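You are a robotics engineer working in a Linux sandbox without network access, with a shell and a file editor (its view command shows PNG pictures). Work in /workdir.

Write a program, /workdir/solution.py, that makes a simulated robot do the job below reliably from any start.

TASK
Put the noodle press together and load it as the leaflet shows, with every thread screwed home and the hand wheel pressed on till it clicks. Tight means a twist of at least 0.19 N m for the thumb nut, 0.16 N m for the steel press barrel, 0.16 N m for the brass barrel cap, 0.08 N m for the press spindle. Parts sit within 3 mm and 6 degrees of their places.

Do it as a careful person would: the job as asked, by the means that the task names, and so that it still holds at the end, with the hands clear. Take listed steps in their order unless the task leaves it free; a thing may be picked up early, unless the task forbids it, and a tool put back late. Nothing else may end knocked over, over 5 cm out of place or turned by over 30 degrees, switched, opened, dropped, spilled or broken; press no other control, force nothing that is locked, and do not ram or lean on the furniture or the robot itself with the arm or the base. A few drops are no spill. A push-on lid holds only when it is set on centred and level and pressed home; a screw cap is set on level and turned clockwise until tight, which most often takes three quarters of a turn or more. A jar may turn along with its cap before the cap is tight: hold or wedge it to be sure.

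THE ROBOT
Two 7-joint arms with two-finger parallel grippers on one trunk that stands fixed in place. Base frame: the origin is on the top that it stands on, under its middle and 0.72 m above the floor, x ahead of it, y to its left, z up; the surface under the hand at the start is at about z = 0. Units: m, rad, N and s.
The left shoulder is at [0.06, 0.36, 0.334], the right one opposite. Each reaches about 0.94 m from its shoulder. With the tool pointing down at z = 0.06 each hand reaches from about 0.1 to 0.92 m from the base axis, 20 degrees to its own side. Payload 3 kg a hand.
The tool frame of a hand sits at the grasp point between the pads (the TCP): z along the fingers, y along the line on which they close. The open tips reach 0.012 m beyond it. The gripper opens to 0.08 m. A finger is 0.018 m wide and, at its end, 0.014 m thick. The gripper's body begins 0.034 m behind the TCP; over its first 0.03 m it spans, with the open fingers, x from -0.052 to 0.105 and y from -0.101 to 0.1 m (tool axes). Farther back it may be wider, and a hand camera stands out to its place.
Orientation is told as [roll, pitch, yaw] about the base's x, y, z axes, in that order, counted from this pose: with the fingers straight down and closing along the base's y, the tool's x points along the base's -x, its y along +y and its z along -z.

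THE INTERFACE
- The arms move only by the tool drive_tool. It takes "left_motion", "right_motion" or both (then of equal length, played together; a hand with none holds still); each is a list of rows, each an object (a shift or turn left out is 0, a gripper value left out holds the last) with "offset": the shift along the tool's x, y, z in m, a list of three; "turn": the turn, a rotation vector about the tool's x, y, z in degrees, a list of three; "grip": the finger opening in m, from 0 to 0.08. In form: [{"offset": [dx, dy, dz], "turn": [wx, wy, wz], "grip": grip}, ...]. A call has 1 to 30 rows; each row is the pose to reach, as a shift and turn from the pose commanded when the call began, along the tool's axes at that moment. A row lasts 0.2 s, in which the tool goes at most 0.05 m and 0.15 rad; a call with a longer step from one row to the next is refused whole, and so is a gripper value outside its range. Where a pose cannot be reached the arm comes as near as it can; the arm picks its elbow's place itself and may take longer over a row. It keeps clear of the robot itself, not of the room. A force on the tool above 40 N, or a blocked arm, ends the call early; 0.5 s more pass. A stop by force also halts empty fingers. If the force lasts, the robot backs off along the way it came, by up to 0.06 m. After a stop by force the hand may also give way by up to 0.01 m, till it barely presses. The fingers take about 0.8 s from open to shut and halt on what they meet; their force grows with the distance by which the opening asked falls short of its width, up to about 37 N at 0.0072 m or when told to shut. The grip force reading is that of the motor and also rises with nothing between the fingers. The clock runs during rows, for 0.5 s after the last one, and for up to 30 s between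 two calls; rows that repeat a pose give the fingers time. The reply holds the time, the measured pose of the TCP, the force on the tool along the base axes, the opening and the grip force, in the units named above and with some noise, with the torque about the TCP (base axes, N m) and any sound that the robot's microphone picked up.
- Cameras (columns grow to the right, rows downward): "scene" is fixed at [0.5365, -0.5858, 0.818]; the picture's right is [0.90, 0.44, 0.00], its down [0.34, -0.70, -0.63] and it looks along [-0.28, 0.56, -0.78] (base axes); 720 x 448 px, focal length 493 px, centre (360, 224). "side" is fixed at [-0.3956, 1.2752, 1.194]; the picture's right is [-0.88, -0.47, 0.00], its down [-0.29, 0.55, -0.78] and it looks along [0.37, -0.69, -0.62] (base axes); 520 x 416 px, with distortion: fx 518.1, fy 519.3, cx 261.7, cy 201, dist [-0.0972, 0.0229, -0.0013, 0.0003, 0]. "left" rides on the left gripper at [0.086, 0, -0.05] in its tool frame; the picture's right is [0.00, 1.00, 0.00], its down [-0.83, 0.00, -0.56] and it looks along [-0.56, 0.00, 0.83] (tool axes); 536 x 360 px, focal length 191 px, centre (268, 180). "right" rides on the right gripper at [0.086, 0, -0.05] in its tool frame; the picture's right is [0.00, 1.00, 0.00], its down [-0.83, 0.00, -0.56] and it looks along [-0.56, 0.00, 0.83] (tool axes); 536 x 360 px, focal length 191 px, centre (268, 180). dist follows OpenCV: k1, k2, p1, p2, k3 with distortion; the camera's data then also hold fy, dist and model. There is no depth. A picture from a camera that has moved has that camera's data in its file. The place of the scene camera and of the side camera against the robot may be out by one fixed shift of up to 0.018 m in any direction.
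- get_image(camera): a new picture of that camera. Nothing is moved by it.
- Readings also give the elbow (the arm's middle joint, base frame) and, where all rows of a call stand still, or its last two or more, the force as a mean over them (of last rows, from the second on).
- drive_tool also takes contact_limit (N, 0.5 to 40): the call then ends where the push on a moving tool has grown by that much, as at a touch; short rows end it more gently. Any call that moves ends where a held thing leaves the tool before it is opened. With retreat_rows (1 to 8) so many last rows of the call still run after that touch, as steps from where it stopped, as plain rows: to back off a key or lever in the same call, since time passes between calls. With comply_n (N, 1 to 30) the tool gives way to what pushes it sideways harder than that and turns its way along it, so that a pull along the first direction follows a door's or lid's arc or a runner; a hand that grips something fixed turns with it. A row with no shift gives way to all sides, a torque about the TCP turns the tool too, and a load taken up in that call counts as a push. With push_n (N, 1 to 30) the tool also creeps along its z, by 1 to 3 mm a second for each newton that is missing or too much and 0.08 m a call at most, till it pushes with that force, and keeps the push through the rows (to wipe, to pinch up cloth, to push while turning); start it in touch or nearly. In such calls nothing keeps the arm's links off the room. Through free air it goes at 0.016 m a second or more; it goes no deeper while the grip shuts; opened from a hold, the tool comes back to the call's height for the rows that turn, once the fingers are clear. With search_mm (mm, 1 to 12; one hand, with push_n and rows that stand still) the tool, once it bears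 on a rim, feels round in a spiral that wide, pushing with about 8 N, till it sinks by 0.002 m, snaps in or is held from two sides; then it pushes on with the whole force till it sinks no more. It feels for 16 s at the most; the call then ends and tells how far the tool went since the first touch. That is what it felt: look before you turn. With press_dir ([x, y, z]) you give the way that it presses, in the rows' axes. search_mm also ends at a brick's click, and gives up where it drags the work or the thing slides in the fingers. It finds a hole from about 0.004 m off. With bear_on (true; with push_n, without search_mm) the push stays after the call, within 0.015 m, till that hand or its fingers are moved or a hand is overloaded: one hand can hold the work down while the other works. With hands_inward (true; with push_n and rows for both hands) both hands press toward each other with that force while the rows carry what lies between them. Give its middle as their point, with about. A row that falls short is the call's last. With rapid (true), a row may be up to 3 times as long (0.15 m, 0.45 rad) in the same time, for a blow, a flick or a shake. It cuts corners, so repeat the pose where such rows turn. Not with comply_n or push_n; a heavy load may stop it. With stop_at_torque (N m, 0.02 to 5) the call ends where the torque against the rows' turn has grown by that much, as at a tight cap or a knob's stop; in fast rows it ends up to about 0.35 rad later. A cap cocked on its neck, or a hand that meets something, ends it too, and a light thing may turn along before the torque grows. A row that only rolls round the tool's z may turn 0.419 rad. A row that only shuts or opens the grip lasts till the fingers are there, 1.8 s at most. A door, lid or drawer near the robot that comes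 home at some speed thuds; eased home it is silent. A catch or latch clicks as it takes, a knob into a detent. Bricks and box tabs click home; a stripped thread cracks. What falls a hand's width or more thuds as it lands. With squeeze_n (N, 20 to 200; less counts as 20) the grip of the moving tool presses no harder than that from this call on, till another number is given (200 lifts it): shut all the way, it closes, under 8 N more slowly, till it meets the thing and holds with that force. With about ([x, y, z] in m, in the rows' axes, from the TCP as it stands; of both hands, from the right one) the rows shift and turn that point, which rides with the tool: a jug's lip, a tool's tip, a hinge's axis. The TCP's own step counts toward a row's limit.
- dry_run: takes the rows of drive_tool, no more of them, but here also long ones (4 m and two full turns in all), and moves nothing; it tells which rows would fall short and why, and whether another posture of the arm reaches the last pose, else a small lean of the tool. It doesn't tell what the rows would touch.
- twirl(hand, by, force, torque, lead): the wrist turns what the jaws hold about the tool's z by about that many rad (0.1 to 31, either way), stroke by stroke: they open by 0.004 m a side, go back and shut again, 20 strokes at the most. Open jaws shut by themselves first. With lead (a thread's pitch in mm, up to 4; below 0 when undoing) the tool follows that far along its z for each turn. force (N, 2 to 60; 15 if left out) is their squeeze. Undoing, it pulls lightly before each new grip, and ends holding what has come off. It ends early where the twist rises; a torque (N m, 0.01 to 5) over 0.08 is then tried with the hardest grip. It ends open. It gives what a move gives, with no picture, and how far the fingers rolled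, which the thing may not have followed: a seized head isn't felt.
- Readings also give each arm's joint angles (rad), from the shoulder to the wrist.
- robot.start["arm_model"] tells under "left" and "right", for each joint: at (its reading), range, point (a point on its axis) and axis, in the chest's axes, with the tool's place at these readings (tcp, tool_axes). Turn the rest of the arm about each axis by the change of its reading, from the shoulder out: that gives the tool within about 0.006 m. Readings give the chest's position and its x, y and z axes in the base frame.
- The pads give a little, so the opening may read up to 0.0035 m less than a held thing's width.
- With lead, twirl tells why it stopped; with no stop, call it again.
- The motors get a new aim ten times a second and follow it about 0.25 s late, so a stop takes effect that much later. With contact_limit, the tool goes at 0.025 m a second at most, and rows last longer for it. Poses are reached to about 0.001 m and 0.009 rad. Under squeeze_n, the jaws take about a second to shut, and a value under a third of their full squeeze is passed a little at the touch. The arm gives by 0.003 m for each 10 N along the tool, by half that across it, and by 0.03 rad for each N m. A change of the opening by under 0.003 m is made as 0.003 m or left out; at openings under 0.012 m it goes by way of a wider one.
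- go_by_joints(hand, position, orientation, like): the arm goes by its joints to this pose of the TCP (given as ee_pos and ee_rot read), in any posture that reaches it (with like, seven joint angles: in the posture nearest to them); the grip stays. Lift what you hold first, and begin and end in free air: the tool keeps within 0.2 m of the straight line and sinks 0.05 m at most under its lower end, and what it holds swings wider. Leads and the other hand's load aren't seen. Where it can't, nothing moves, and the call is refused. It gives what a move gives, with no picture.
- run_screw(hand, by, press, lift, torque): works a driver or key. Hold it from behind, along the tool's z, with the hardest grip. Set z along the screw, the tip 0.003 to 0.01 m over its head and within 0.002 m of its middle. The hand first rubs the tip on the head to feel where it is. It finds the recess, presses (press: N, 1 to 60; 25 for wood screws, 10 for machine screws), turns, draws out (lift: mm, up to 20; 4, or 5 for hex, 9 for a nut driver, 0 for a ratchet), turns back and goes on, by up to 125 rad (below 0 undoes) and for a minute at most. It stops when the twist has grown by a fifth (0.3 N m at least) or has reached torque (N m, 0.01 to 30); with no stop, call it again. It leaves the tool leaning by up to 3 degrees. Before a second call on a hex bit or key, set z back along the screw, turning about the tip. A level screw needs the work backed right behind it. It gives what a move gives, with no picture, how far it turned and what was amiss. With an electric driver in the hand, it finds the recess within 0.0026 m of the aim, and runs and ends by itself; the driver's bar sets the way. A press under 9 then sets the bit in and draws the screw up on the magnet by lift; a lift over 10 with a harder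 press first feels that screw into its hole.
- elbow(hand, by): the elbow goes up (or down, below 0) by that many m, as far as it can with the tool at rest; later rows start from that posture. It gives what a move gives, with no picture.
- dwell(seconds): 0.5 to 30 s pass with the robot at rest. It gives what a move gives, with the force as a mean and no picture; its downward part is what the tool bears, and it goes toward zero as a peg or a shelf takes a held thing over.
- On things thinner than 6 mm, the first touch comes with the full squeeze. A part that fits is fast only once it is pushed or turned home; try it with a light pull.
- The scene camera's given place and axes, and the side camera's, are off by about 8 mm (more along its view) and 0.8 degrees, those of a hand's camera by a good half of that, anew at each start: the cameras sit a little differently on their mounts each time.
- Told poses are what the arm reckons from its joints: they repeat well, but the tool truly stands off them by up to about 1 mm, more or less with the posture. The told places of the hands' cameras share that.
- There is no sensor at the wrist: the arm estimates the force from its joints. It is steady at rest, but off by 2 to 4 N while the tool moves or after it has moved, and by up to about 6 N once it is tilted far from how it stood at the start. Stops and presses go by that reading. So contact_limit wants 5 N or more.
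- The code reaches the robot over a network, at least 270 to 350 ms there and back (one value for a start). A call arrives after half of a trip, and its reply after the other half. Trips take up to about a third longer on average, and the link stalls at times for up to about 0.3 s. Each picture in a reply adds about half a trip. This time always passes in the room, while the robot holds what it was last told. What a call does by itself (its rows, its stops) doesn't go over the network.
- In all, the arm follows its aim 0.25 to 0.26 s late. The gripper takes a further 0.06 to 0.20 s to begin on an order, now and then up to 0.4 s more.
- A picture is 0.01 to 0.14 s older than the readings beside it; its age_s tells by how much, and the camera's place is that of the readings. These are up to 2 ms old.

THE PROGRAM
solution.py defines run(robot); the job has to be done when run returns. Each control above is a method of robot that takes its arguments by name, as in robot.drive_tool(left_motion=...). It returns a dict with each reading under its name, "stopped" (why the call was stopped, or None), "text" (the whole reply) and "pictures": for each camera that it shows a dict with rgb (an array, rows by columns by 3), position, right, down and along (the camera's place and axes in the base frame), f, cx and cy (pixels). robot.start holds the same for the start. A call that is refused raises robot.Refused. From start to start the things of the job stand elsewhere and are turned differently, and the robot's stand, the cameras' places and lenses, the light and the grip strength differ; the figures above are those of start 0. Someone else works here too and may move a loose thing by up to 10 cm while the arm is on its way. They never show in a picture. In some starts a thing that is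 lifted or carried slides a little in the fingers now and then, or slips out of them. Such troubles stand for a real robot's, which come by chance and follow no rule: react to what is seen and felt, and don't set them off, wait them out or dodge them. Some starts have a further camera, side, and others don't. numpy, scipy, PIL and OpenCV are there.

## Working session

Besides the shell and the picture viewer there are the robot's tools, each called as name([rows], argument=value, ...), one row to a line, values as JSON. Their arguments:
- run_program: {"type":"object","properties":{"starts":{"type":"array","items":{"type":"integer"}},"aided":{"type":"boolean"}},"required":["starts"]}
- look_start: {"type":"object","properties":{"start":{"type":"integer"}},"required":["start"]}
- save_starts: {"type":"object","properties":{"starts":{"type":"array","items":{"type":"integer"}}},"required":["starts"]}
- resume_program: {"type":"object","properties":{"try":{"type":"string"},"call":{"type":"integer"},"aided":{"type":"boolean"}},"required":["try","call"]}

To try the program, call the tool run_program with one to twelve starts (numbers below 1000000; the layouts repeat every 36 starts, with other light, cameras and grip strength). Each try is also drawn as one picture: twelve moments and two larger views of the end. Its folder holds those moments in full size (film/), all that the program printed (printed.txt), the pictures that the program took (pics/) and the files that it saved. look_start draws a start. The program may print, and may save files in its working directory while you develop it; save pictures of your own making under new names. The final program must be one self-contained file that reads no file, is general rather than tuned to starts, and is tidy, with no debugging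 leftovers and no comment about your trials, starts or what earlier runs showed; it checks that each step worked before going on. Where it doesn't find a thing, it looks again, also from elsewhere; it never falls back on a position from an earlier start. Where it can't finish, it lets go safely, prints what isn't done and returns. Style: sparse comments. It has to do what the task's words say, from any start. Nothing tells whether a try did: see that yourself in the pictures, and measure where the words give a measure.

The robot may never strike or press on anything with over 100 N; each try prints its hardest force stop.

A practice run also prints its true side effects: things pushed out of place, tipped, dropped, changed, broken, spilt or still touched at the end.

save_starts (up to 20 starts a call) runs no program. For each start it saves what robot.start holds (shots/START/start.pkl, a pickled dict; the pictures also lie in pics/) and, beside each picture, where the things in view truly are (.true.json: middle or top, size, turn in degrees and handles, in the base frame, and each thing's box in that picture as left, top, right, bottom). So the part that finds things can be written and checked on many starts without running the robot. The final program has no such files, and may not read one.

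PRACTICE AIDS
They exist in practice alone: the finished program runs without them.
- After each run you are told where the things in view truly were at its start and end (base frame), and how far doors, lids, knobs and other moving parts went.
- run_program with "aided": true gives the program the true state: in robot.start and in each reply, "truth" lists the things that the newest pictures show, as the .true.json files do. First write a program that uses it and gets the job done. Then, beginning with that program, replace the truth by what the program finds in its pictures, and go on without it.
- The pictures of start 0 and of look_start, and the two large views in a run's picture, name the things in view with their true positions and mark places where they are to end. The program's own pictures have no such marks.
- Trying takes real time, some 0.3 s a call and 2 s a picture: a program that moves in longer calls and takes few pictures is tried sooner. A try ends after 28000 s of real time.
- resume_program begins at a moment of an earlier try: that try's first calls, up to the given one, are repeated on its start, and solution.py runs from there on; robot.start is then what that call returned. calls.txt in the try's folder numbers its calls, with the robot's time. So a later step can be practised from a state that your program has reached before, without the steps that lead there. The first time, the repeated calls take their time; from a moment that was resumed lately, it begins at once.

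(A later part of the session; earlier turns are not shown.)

```bash
cd /workdir && ls && wc -l dev/*.py && cat mk.sh && cat tmp/lk.sh tmp/lq.sh tmp/lb.sh && cat dev/x12.py
```

```text
__pycache__
dev
dev_old_022
dev_old_025
dev_old_027
mk.sh
pics
runs
shots
solution.py
start0
tmp
   217 dev/bench.py
   237 dev/find.py
   135 dev/harness.py
   508 dev/job.py
    88 dev/kin.py
   311 dev/motion.py
    40 dev/shapes.py
   368 dev/vision.py
    43 dev/x1.py
    32 dev/x10.py
    80 dev/x11.py
    69 dev/x12.py
    50 dev/x2.py
   120 dev/x3.py
    12 dev/x3run.py
    21 dev/x4run.py
   131 dev/x5.py
    37 dev/x5run.py
    29 dev/x6run.py
    15 dev/x7run.py
    28 dev/x8.py
    32 dev/x9.py
  2603 total
#!/bin/sh
cd /workdir; cat dev/kin.py dev/motion.py dev/vision.py dev/shapes.py dev/find.py dev/bench.py dev/job.py ${1:+dev/harness.py} $2 > solution.py; python3 -m py_compile solution.py && wc -l solution.py
#!/bin/sh
# key events: RUN FROM TO
awk -v a=$2 -v b=$3 '$1+0>=a && $1+0<=b' runs/$1/log.txt | grep "STRESS\|DROPPED\|RESULT\|!!!\|hunted\|took with\|SHOVE\|refit\|replan" | sed 's/TRUE c/T/; s/foot [0-9-]* //; s/views.*//; s/took with \(.\)[a-z]* goal/took \1 ->/; s/  */ /g' | awk '{$2=""; print}' | sed '/took/s/ T\[.* hold/ hold/' | cut -c1-${4:-125}
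#!/bin/sh
# log with joints: RUN FROM TO width
grep -v "^ *miss\|  sight\|  grip" runs/$1/log.txt | awk -v a=$2 -v b=$3 '$1+0>=a && $1+0<=b' | sed 's/F \[[^]]*\]//; s/would fall short: row [0-9, ]*//; s/stopped in row [0-9]* ([a-z]* hand): the force on the tool changed.*/CONTACT/; s/ q  */ q/; s/views .*//; s/; the commanded.*//; s/out of reach, approached as far as the arm can//' | cut -c1-${4:-190} | awk '{ if ($3=="dry") {d++; if (d>2) next} else d=0; print}'
#!/bin/sh
# brief log: RUN FROM TO width
awk -v a=$2 -v b=$3 '$1+0>=a && $1+0<=b' runs/$1/log.txt | grep -v "^ *miss\|  travel\|  sight\|  roll\|  grip\|  inspect" | sed 's/stopped in row [0-9]* ([a-z]* hand): the force on the tool changed.*/CONTACT/; s/{.contact_limit.: [0-9]*}//; s/ q  */ /; s/views .*//' | cut -c1-${4:-170}


# ---- stress test: parts are tipped over on purpose, then fetched again
_normal = _run
_oldseat = Job.seat


def _stress(robot):
    job = Job(robot); job.prepare()
    if job.named('base').p[1] < -0.35:
        steps = list(STEPS)
        while steps and job.build(*steps[0]): steps.pop(0)
        job.finish(); print('left', steps); return
    Job.seat = _seat
    rng = np.random.default_rng(int(abs(job.named('base').p[0]) * 1e7) % 9973)
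    res = []

    def drop(arm):
        part = arm.held
        for _ in range(30):
            xy = job.spots(part, 0)[0][1].p[:2] + rng.normal(0, 0.02, 2)
            z = rng.uniform(0.06, 0.12)
            opts = [[(np.r_[xy, z], down(y) @ turn(1, rng.uniform(1.0, 1.25)))] for y in CIRCLE[::2]]
            ranked = [x for x in job.rank(arm, opts, job.blocks(), 0.08) if x[0] < 5]
            if ranked and job.go(arm, ranked, None, False):
                break
        part.p = (arm.p + arm.R @ arm.hold[0]) * [1, 1, 0]; part.sure = False
        arm.carry(None); arm.grip(0.08); arm.line(rest=5); job.picture(arm)
        _log('DROPPED', _desc(part))

    names = ['leg', 'nut', 'cap', 'piston', 'wheel', 'barrel', 'dough']
    for name in [names[i] for i in rng.permutation(7)][:6]:
        job.side, job.shunned = -1 if name in ('leg', 'nut') else 0, []
        for arm in job.arms: arm.failures = 0
        part = [x for x in job.things if x.name == name][0]
        job.done = [x for x in job.things if x.name == name and x is not part]
        dropped, ok, setbacks, shove = False, False, 0, rng.random() < 0.3
        _log('=== STRESS', name, 'cpu %.0f' % _tm.process_time())
        for _ in range(20):
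            try:
                if job.active.held:
                    if not dropped:
                        dropped = True; drop(job.active)
                    elif job.goal is not None and raised(job.goal):
                        ok = True; job.goal = None; job.deliver(job.active)
                        break
                    else:
                        job.deliver(job.active)
                elif ok: break
                elif not part.sure: job.hunt(part)
                elif dropped and shove:
                    shove = False; _log('SHOVE', _desc(part)); job.shove(part); part.sure = False; _log('SHOVED', _desc(part))
                else: job.take(part)
            except Setback as e:
                print(name, e); setbacks += 1; job.shunned += [job.aim] * bool(job.aim)
                if setbacks > 3: break
        res.append(name + ('' if ok else ' FAILED') + '(%d)' % setbacks)
        _log('=== RESULT', res[-1])
        if job.active.held:
            job.active.carry(None); job.active.grip(0.08)
    job.finish(); print(' '.join(res))


def _seat(job, part, height):
    b = job.named('base'); z = {'base': 0, 'bridge': 0.074, 'barrel': 0.086, 'cap': 0.14}[PARTS[part.name].support]
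    return Thing(part.name, b.at([job.side * SPAN, 0, z + height]), turn(2, b.yaw))


_run = _stress
```

```bash
cd /workdir && cat dev/kin.py dev/motion.py
```

```text
from collections import namedtuple
from contextlib import suppress
from copy import copy
from functools import cached_property
from itertools import combinations, islice, product

import cv2
import numpy as np
from scipy.spatial.transform import Rotation

UP = np.array([0.0, 0.0, 1.0])
DOWN = np.diag([-1.0, 1.0, -1.0])
MIRROR = np.diag([1.0, -1.0, 1.0])
UPPER, FORE, CRANK, WRIST, HAND = 0.316, 0.384, 0.0825, 0.088, 0.207
PLAY, CRAMPED = 0.011, 15
POLE = np.linspace([-0.015, 0.0, 0.06], [-0.17, 0.0, 0.86], 20)
FOOT = np.array([[0, 0, -0.29, 0.078], [0, 0, -0.21, 0.066], [0, 0, -0.14, 0.06], [0, 0, -0.07, 0.06],
                 *([x, y, -0.315, 0.055] for x in (-0.04, -0.1) for y in (-0.042, 0.042))])
PARKED = np.array([-0.85, -0.25, 0, 2.45, 0, 0.94, -0.8])
RESTS = np.array([[-0.25, 0, 2.36, 0, 1.03], [-0.25, 0, 2.0, 0, 1.39]])


def turn(axis, angle):
    """Rotation matrices about x (0), y (1) or z (2) for an array of angles."""
    angle = np.asarray(angle, float)
    out = np.zeros(angle.shape + (3, 3))
    i, j = (axis + 1) % 3, (axis + 2) % 3
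    out[..., axis, axis] = 1
    out[..., i, i] = out[..., j, j] = np.cos(angle)
    out[..., j, i] = np.sin(angle)
    out[..., i, j] = -np.sin(angle)
    return out


class Chain:
    def __init__(self, side, start):
        model = start['arm_model'][side]
        self.flip = MIRROR if side == 'left' else np.eye(3)
        self.shoulder = np.array(start['chest position']) + model['point'][0]
        self.low, self.high = np.array(model['range']).T

    def frames(self, q):
        q = np.atleast_2d(q)
        upper = turn(2, q[:, 0]) @ turn(1, q[:, 1]) @ turn(2, q[:, 2])
        elbow = upper @ [CRANK, 0, UPPER]
        fore = upper @ turn(1, q[:, 3])
        wrist = elbow + fore @ [-CRANK, 0, FORE]
        roll = fore @ turn(2, q[:, 4])
        head = roll @ turn(1, q[:, 5])
        tool = head @ turn(2, q[:, 6])
        tcp = wrist + head @ [-WRIST, 0, HAND]
        return upper, elbow, fore, wrist, roll, head, tool, tcp

    def postures(self, p, R, q7, flipped):
        """The upper arm's axes and the last four joints that give a pose, for those values of the last that can."""
        head = R @ turn(2, -q7)
        wrist = p - head @ [-WRIST, 0, HAND]
        a, b = np.hypot(UPPER, CRANK), np.hypot(FORE, CRANK)
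        bend = ((wrist ** 2).sum(1) - a * a - b * b) / (2 * a * b)
        q4 = np.arctan2(CRANK, UPPER) + np.arctan2(CRANK, FORE) + np.arccos(np.clip(bend, -1, 1))
        v = turn(1, -q4) @ [CRANK, 0, UPPER] + [-CRANK, 0, FORE]
        seen = np.einsum('nji,nj->ni', head, wrist)
        sine = -seen[:, 1] / v[:, 0]
        ok = (abs(bend) < 1) & (abs(sine) < 1)
        head, q4, q7, v, seen, sine = (x[ok] for x in (head, q4, q7, v, seen, sine))
        q5 = wrap(np.pi - np.arcsin(sine)) if flipped else np.arcsin(sine)
        q6 = wrap(np.arctan2(v[:, 0] * np.cos(q5), v[:, 2]) - np.arctan2(seen[:, 0], seen[:, 2]) - 1.3) + 1.3
        return head @ turn(1, -q6) @ turn(2, -q5) @ turn(1, -q4), np.stack([q4, q5, q6, q7], 1)

    def solve(self, p, R, flipped=False):
        """Postures within the joint ranges that give a pose, among them those with the elbow's plane upright."""
        p, R = self.flip @ (p - self.shoulder), self.flip @ R @ self.flip
        u, last = self.postures(p, R, np.arange(self.low[6], self.high[6], 0.05), flipped)
        tip, q7 = u[:, 2, 1], last[:, 3]
        i = np.flatnonzero((tip[:-1] * tip[1:] < 0) & (np.diff(q7) < 0.06))
        upright = self.postures(p, R, q7[i] + 0.05 * tip[i] / (tip[i] - tip[i + 1]), flipped)
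        u, last = (np.concatenate(x) for x in zip((u, last), upright))
        out = np.concatenate([np.c_[np.arctan2(s * u[:, 1, 2], s * u[:, 0, 2]), s * np.arccos(np.clip(u[:, 2, 2], -1, 1)),
                                    np.arctan2(s * u[:, 2, 1], -s * u[:, 2, 0]), last] for s in (1, -1)])
        return out[((out > self.low) & (out < self.high)).all(1)]


def wrap(angle):
    return (angle + np.pi) % (2 * np.pi) - np.pi


def down(yaw):
    return turn(2, yaw) @ DOWN


def unit(v):
    return np.asarray(v, float) / np.linalg.norm(v)


def lean(direction, angle):
    """The rotation that tips the vertical toward a level direction."""
    return Rotation.from_rotvec(angle * unit(np.cross(UP, direction))).as_matrix()


def angle_between(A, B):
    return np.arccos(np.clip(((A * B).sum((-1, -2)) - 1) / 2, -1, 1))


def block(*planes):
    """A convex block as ten planes (normal, distance)."""
    return np.resize(np.array(planes, float), (10, 4))


def prism(points, yaw=0.0, *cuts):
    """An upright eight-sided block round some points."""
    a = yaw + np.arange(8) * np.pi / 4
    normals = np.vstack([np.c_[np.cos(a), np.sin(a), 0 * a], UP])
    return block(*np.c_[normals, (np.asarray(points) @ normals.T).max(0)], *cuts)


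def clearance(blocks, centres, radii):
    """The least gap between convex blocks and each set of balls, up to 0.06."""
    gap, blocks = np.full(centres.shape[:-2], 0.06), np.reshape(blocks, (-1, 10, 4))
    low, high = centres.reshape(-1, 3).min(0), centres.reshape(-1, 3).max(0)
    least = (blocks[..., :3] @ (high + low) - abs(blocks[..., :3]) @ (high - low)) / 2 - blocks[..., 3]
    for planes in blocks[least.max(1) < 0.06 + np.max(radii)]:
        distance = (centres @ planes[:, :3].T - planes[:, 3]).max(-1) - radii
        gap = np.minimum(gap, distance.min(-1))
    return gap


def ball_gap(centres, radii, others, other_radii):
    apart = np.linalg.norm(centres[..., :, None, :] - others[..., None, :, :], axis=-1)
    return (apart - radii[:, None] - other_radii).min((-1, -2))


def hand_balls(opening):
    """Balls (x, y, z, radius) that cover the hand, in the tool's axes."""
    balls = [(x, y, -0.048, 0.014) for x in (-0.008, 0.008) for y in np.linspace(-0.088, 0.088, 11)]
    balls += [(0, y, -0.072, 0.032) for y in np.linspace(-0.072, 0.072, 7)]
    balls += [(0, y, -0.125, 0.045) for y in (-0.045, 0, 0.045)] + [(0, 0, -0.17, 0.05)]
    balls += [(0.088, 0, -0.054, 0.024), (0.06, 0, -0.07, 0.016)]
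    balls += [(-0.04, y, z, 0.016) for y in (-0.011, 0.011) for z in (-0.056, -0.078)]
    for s in (-1, 1):
        balls += [(x, s * (opening / 2 + y), z, r) for x in (-0.004, 0.004)
                  for y, z, r in ((0.007, 0.005, 0.007), (0.008, -0.005, 0.008), (0.014, -0.022, 0.012))]
    return np.array(balls)


def hand_gap(p, R, blocks, balls):
    return clearance(blocks, p[..., None, :] + balls[:, :3] @ R.swapaxes(-1, -2), balls[:, 3])


def picture_axes(picture):
    return Rotation.from_matrix(np.stack([picture[k] for k in ('right', 'down', 'along')], 1)).as_matrix()


def mounting(shots):
    """From (picture, p, R): the camera's place and axes on the tool, and the shift and skew of the pose readings."""
    axes, places = np.array([picture_axes(x[0]) for x in shots]), np.array([x[0]['position'] - x[1] for x in shots])
    R, skew = np.array([x[2] for x in shots]), np.eye(3)
    for _ in range(12):
        mount = Rotation.from_matrix((skew @ R).swapaxes(1, 2) @ axes).mean().as_matrix()
        skew = Rotation.from_matrix(axes @ (R @ mount).swapaxes(1, 2)).mean().as_matrix()
    slopes = np.vstack([np.c_[skew @ x, np.eye(3)] for x in R] + [np.diag([0, 0, 0, 0.1, 0.1, 1])[3:]])
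    solved = np.linalg.lstsq(slopes, np.r_[places.ravel(), 0, 0, 0], rcond=None)[0]
    return (solved[:3], mount), solved[3:], skew


def straight(p0, R0, p1, R1, speed=0.22):
    """The poses, one to a row, along a straight line."""
    twist = Rotation.from_matrix(R0.T @ R1).as_rotvec()
    count = int(max(np.linalg.norm(p1 - p0) / (0.2 * speed), np.linalg.norm(twist) / 0.13)) + 1
    return [(p0 + (p1 - p0) * f, R0 @ Rotation.from_rotvec(twist * f).as_matrix()) for f in np.arange(1, count + 1) / count]


class Setback(Exception):
    pass


class Arm(Chain):
    def __init__(self, bot, side):
        super().__init__(side, bot.robot.start)
        self.bot, self.side = bot, side
        self.outward = 1 if side == 'left' else -1
        self.shift, self.skew, self.mount, self.lens = np.zeros(3), np.eye(3), None, Lens()
        self.held, self.hold, self.load = None, None, np.zeros((0, 4))
        self.failures, self.wary = 0, False

    def reading(self, name):
        return np.array(self.bot.last[f'{self.side}_{name}'])

    p = property(lambda self: self.reading('ee_pos') + self.shift)
    R = property(lambda self: self.skew @ Rotation.from_euler('xyz', self.reading('ee_rot')).as_matrix() @ DOWN)
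    q = property(lambda self: self.reading('joint angles'))
    force = property(lambda self: self.reading('wrist_force'))
    opening = property(lambda self: float(self.reading('opening')))
    twin = property(lambda self: next(arm for arm in self.bot.arms if arm is not self))

    def poses(self, Q):
        tool, tcp = self.frames(Q)[6:]
        return tcp @ self.flip + self.shoulder, self.flip @ tool @ self.flip

    def balls(self, Q):
        """Balls that cover the arm: 12 for its foot and upper arm, 5 for its forearm, 4 for its wrist, 6 for its hand."""
        Q = np.atleast_2d(Q)
        upper, elbow, fore, wrist, roll, head, tool, tcp = self.frames(Q)
        across, bend = 0.07 * turn(2, Q[:, 0])[:, :, 1], elbow - CRANK * fore[:, :, 0]
        crown = wrist - WRIST * head[:, :, 0]
        parts = [(0 * elbow + foot[:3], foot[3]) for foot in FOOT]
        parts += [(across, 0.06), (-across, 0.06), (0.11 * upper[:, :, 2], 0.06), (0.22 * upper[:, :, 2], 0.06)]
        parts += [(elbow, 0.1)] + [(bend + (wrist - bend) * f, 0.062) for f in (0.25, 0.45, 0.65, 0.85)]
        parts += [(wrist, 0.058), (wrist - 0.07 * self.outward * roll[:, :, 1], 0.055),
                  (crown - 0.035 * head[:, :, 2], 0.05), (crown + 0.03 * head[:, :, 2], 0.05)]
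        parts += [(tcp + tool @ np.array(at), r) for at, r in (
            ((0, -0.07, -0.07), 0.036), ((0, 0, -0.09), 0.045), ((0, 0.07, -0.07), 0.036),
            ((0.088, 0, -0.054), 0.024), ((0, -0.04, -0.005), 0.018), ((0, 0.04, -0.005), 0.018))]
        centres, radii = zip(*parts)
        return np.stack(centres, 1) @ self.flip + self.shoulder, np.array(radii)

    def gaps(self, Q, blocks, twin_q):
        """The least gap to the robot's own body, and that of the arm's links to the room."""
        centres, radii = self.balls(Q)
        own = ball_gap(centres[:, 17:], radii[17:], centres[:, :12], radii[:12])
        others, other_radii = self.twin.balls(twin_q)
        others, other_radii = np.vstack([others[0], POLE]), np.r_[other_radii + 0.028, np.full(len(POLE), 0.04)]
        own = np.minimum(own, ball_gap(centres[:, 10:], radii[10:], others, other_radii))
        return own, clearance(blocks, centres[:, 13:21], radii[13:21])

    def strain(self, Q, blocks):
        """A cost for each posture: low in the middle of the joints' ranges and away from everything."""
        margin = np.minimum(Q - self.low, self.high - Q)
        own, room = self.gaps(Q, blocks, PARKED)
        cost = 2 * (np.clip(1 - margin / [0.3, 0.3, 0.3, 0.2, 0.3, 0.3, 0.5], 0, 1) ** 2).sum(1)
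        cost += abs(Q[:, 2]) + 0.6 * abs(Q[:, 4]) + 0.5 * np.clip(abs(Q[:, 0]) - 1.8, 0, 9) + 3 * np.clip(0.9 - Q[:, 3], 0, 9)
        cost += 4 * np.clip(1 - own / 0.05, 0, 9) ** 2 + 4 * np.clip(1 - room / 0.04, 0, 9) ** 2
        return np.where((own > 0.005) & (room > 0.005) & (margin.min(1) > 0.02), cost, np.inf)

    def posture(self, poses, blocks):
        """The best posture for the first pose from which the following ones are reached smoothly, and its cost."""
        later = None
        for p, R in reversed(poses):
            Q = self.solve(p, R)
            Q = Q[(abs(Q[:, 2]) < 1.8) & (abs(Q[:, 4]) < 1.7) & (Q[:, 0] + Q[:, 2] > -2.3)]
            cost = self.strain(Q, blocks) + CRAMPED * ((abs(Q[:, 2]) > 1.3) | (abs(Q[:, 4]) > 1.45)) if len(Q) else np.zeros(0)
            if later is not None and len(Q):
                step = np.linalg.norm(Q[:, None] - later[0], axis=-1)
                cost = (np.maximum(cost[:, None], later[1]) + np.where(step > 1.2, np.inf, 0.5 * step)).min(1)
            later = Q[cost < np.inf], cost[cost < np.inf]
            if not len(later[0]):
                return None, np.inf
        return later[0][later[1].argmin()], later[1].min()

    def rows(self, poses):
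        p0, R0, twist, rows = self.p, self.R, np.zeros(3), []
        for p, R in poses:
            short = Rotation.from_matrix(R0.T @ R).as_rotvec()
            long = short * (1 - 2 * np.pi / max(np.linalg.norm(short), 1e-9))
            twist = min(short, long, key=lambda way: np.linalg.norm(way - twist))
            rows.append({'offset': list(R0.T @ (p - p0)), 'turn': list(np.degrees(twist))})
        return rows

    def reaches(self, poses):
        picked = [poses[i] for i in np.unique(np.linspace(0, len(poses) - 1, 30).round().astype(int))]
        try:
            return 'every row is in reach' in self.bot.ask('dry_run', **{self.side + '_motion': self.rows(picked)})
        except self.bot.robot.Refused:
            return False

    def play(self, rows, **options):
        stopped = self.bot.call('drive_tool', **{self.side + '_motion': rows}, **options)['stopped']
        if self.held and 'left the tool' in (stopped or ''):
            self.lose()
        return stopped

    def drive(self, poses, grip=None, **options):
        """Plays poses as rows; tells whether the tool got to the last."""
        while poses:
            (p, R), chunk, poses = poses[:20][-1], poses[:20], poses[20:]
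            rows = self.rows(chunk + chunk[-1:])
            if grip is not None:
                rows = [dict(row, grip=float(grip)) for row in rows]
            if self.play(rows, **options) or np.linalg.norm(self.p - p) > 0.007 or angle_between(self.R, R) > 0.03 + 0.02 * (not poses):
                return False
        return True

    def line(self, p=None, R=None, speed=0.22, rest=0, **options):
        poses = straight(self.p, self.R, self.p if p is None else p, self.R if R is None else R, speed)
        return self.drive(poses + poses[-1:] * rest, **options)

    def move(self, *pose, **options):
        if not self.line(*pose, **options):
            raise Setback(f'the {self.side} hand did not get where it was sent')

    def lower(self, p, R):
        """Goes slowly to a pose; tells whether it got there. A touch counts once it is felt twice at one place."""
        for _ in range(4):
            before = self.p
            if self.line(p, R, speed=0.02, contact_limit=9) or np.linalg.norm(self.p - p) < 0.003:
                return True
            if np.linalg.norm(self.p - before) < 0.002:
                break
        return False

    def roll(self, angle):
        count = int(abs(angle) / 0.35) + 1
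        return not self.play([{'turn': [0, 0, np.degrees(angle) * min(i + 1, count) / count]} for i in range(count + 1)])

    def untwist(self, p, R):
        """Goes by the joints to a pose high in free air, in a posture like that of rest."""
        angles = Rotation.from_matrix(self.skew.T @ R @ DOWN).as_euler('xyz')
        self.bot.call('go_by_joints', hand=self.side, position=list(p - self.shift), orientation=list(angles), like=list(PARKED))

    def carry(self, part, *hold):
        """Notes what the hand holds, with its place and axes in the tool's."""
        self.held, self.hold, self.load = part, hold, np.zeros((0, 4))
        if part:
            points = Thing(part.name, *hold).cloud()
            self.load = np.insert(points[::len(points) // 40 + 1], 3, 0.015 if part.name == 'dish' else 0.001, axis=1)

    def bringing(self, goal):
        """The pose of the tool that has the held part at a goal."""
        R = goal.R @ self.hold[1].T
        return goal.p - R @ self.hold[0], R

    def lose(self):
        part = self.held
        part.p, part.sure = (self.p + self.R @ self.hold[0]) * [1, 1, 0], False
        self.carry(None)
        self.grip(self.opening + PLAY)
        raise Setback('it is not in the fingers')

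    def grip(self, opening, **options):
        self.play([{'grip': float(np.clip(opening, 0, 0.08))}], **options)

    def swing(self, q0, q1, start):
        """The tool's poses, one to a row, while the joints go evenly from q0 to q1."""
        p, R = self.poses(np.linspace(q0, q1, 200))
        fade = np.linspace(1, 0, 200)[:, None]
        p = p + (start[0] - p[0]) * fade
        R = Rotation.from_rotvec(Rotation.from_matrix(start[1] @ R[0].T).as_rotvec() * fade).as_matrix() @ R
        way = np.cumsum(np.maximum(np.linalg.norm(np.diff(p, axis=0), axis=1) / 0.04, angle_between(R[1:], R[:-1]) / 0.11))
        picked = np.searchsorted(way, np.linspace(0, way[-1], int(way[-1]) + 2)[1:] - 1e-9) + 1
        return [(p[i], R[i]) for i in picked]

    def sweep_gap(self, q0, q1, blocks):
        """The least gap to the room on an even way between two postures; -1 if that comes near the robot itself."""
        Q = np.linspace(q0, q1, int(abs(q1 - q0).max() / 0.05) + 4)
        own, room = self.gaps(Q, blocks, self.twin.q)
        if own.min() < min(own[0], own[-1], 0.02) - 0.005:
            return -1
        return min(hand_gap(*self.poses(Q), blocks, np.vstack([hand_balls(self.opening), self.load])).min(), room.min())

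    def lifted(self, q, p, R):
        """(height, posture) as the tool rises from a pose, as far as it can."""
        out = []
        for height in (0, 0.025, 0.05, 0.08, 0.11, 0.15, 0.2, 0.25):
            Q = np.vstack([self.solve(p + height * UP, R, flipped) for flipped in {False, abs(q[4]) > 1.3}])
            Q = Q[abs(Q - q)[:, 3:].max(1) < 0.8]
            cost = 0.3 * np.linalg.norm(Q - q, axis=1) + self.strain(Q, []) if len(Q) else np.array([np.inf])
            if cost.min() == np.inf:
                break
            q = Q[cost.argmin()]
            out.append((height, q))
        return out or [(0, q)]

    def routes(self, goal, blocks):
        """Ways to a posture, each as legs of poses: rise, swing (by way of a rest posture if need be), sink."""
        p, R = (x[0] for x in self.poses(goal))
        lifts = self.lifted(self.q, self.p, self.R), self.lifted(goal, p, R)
        tight = min([0.004] + [self.sweep_gap(x[-1][1], x[-1][1], blocks) for x in lifts]) - 0.002
        plans = (None, 0.02), (RESTS[0], 0.012), (RESTS[1], 0.012), (None, 0.005), (RESTS[0], tight), (None, tight)
        for least, (rest, gap) in product((0.08, 0) if self.wary else (0,), plans):
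            starts, ends = ([x for x in lift if x[0] >= least] or lift[-1:] for lift in lifts)
            if rest is None:
                pairs = sorted(product(starts, ends), key=lambda pair: pair[0][0] ** 1.3 + pair[1][0] ** 1.3)
                vias, (a, b) = [], next(((a, b) for a, b in pairs if self.sweep_gap(a[1], b[1], blocks) > gap), (None, None))
            else:
                vias = [np.r_[np.clip(x[0], -1.0, 1.0), rest, x[6]] for x in (starts[-1][1], goal)]
                a = next((a for a in starts if self.sweep_gap(a[1], vias[0], blocks) > gap), None)
                b = next((b for b in ends if self.sweep_gap(vias[1], b[1], blocks) > gap), None)
            if a and b and (not vias or self.sweep_gap(*vias, blocks) > gap):
                (rise, q), (sink, end) = a, b
                legs = [straight(self.p, self.R, self.p + rise * UP, self.R)] if rise else []
                for stop in vias + [end]:
                    legs.append(self.swing(q, stop, legs[-1][-1] if legs else (self.p, self.R)))
                    q = stop
                yield legs + [straight(*legs[-1][-1], p, R, 0.12)] * bool(sink)

    def travel(self, goal, blocks, then=(), grip=None):
        """Goes to a posture's pose, if the poses that are to follow are in reach as well."""
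        for legs in self.routes(goal, blocks):
            if self.reaches(sum(legs, []) + list(then)):
                gently = {'contact_limit': 15} if self.wary else {}
                for leg in legs:
                    way = [(self.p, self.R)] + leg
                    self.wary = not self.drive(leg, **(dict(gently, grip=grip) if leg is legs[-1] else {}))
                    if self.wary:
                        here = np.argmin([np.linalg.norm(p - self.p) + 0.2 * angle_between(R, self.R) for p, R in way])
                        self.failures += 1
                        self.line(*way[max(here - 1, 0)], speed=0.1)
                        raise Setback(f'the {self.side} arm was held up on its way')
                return True
        return False
```

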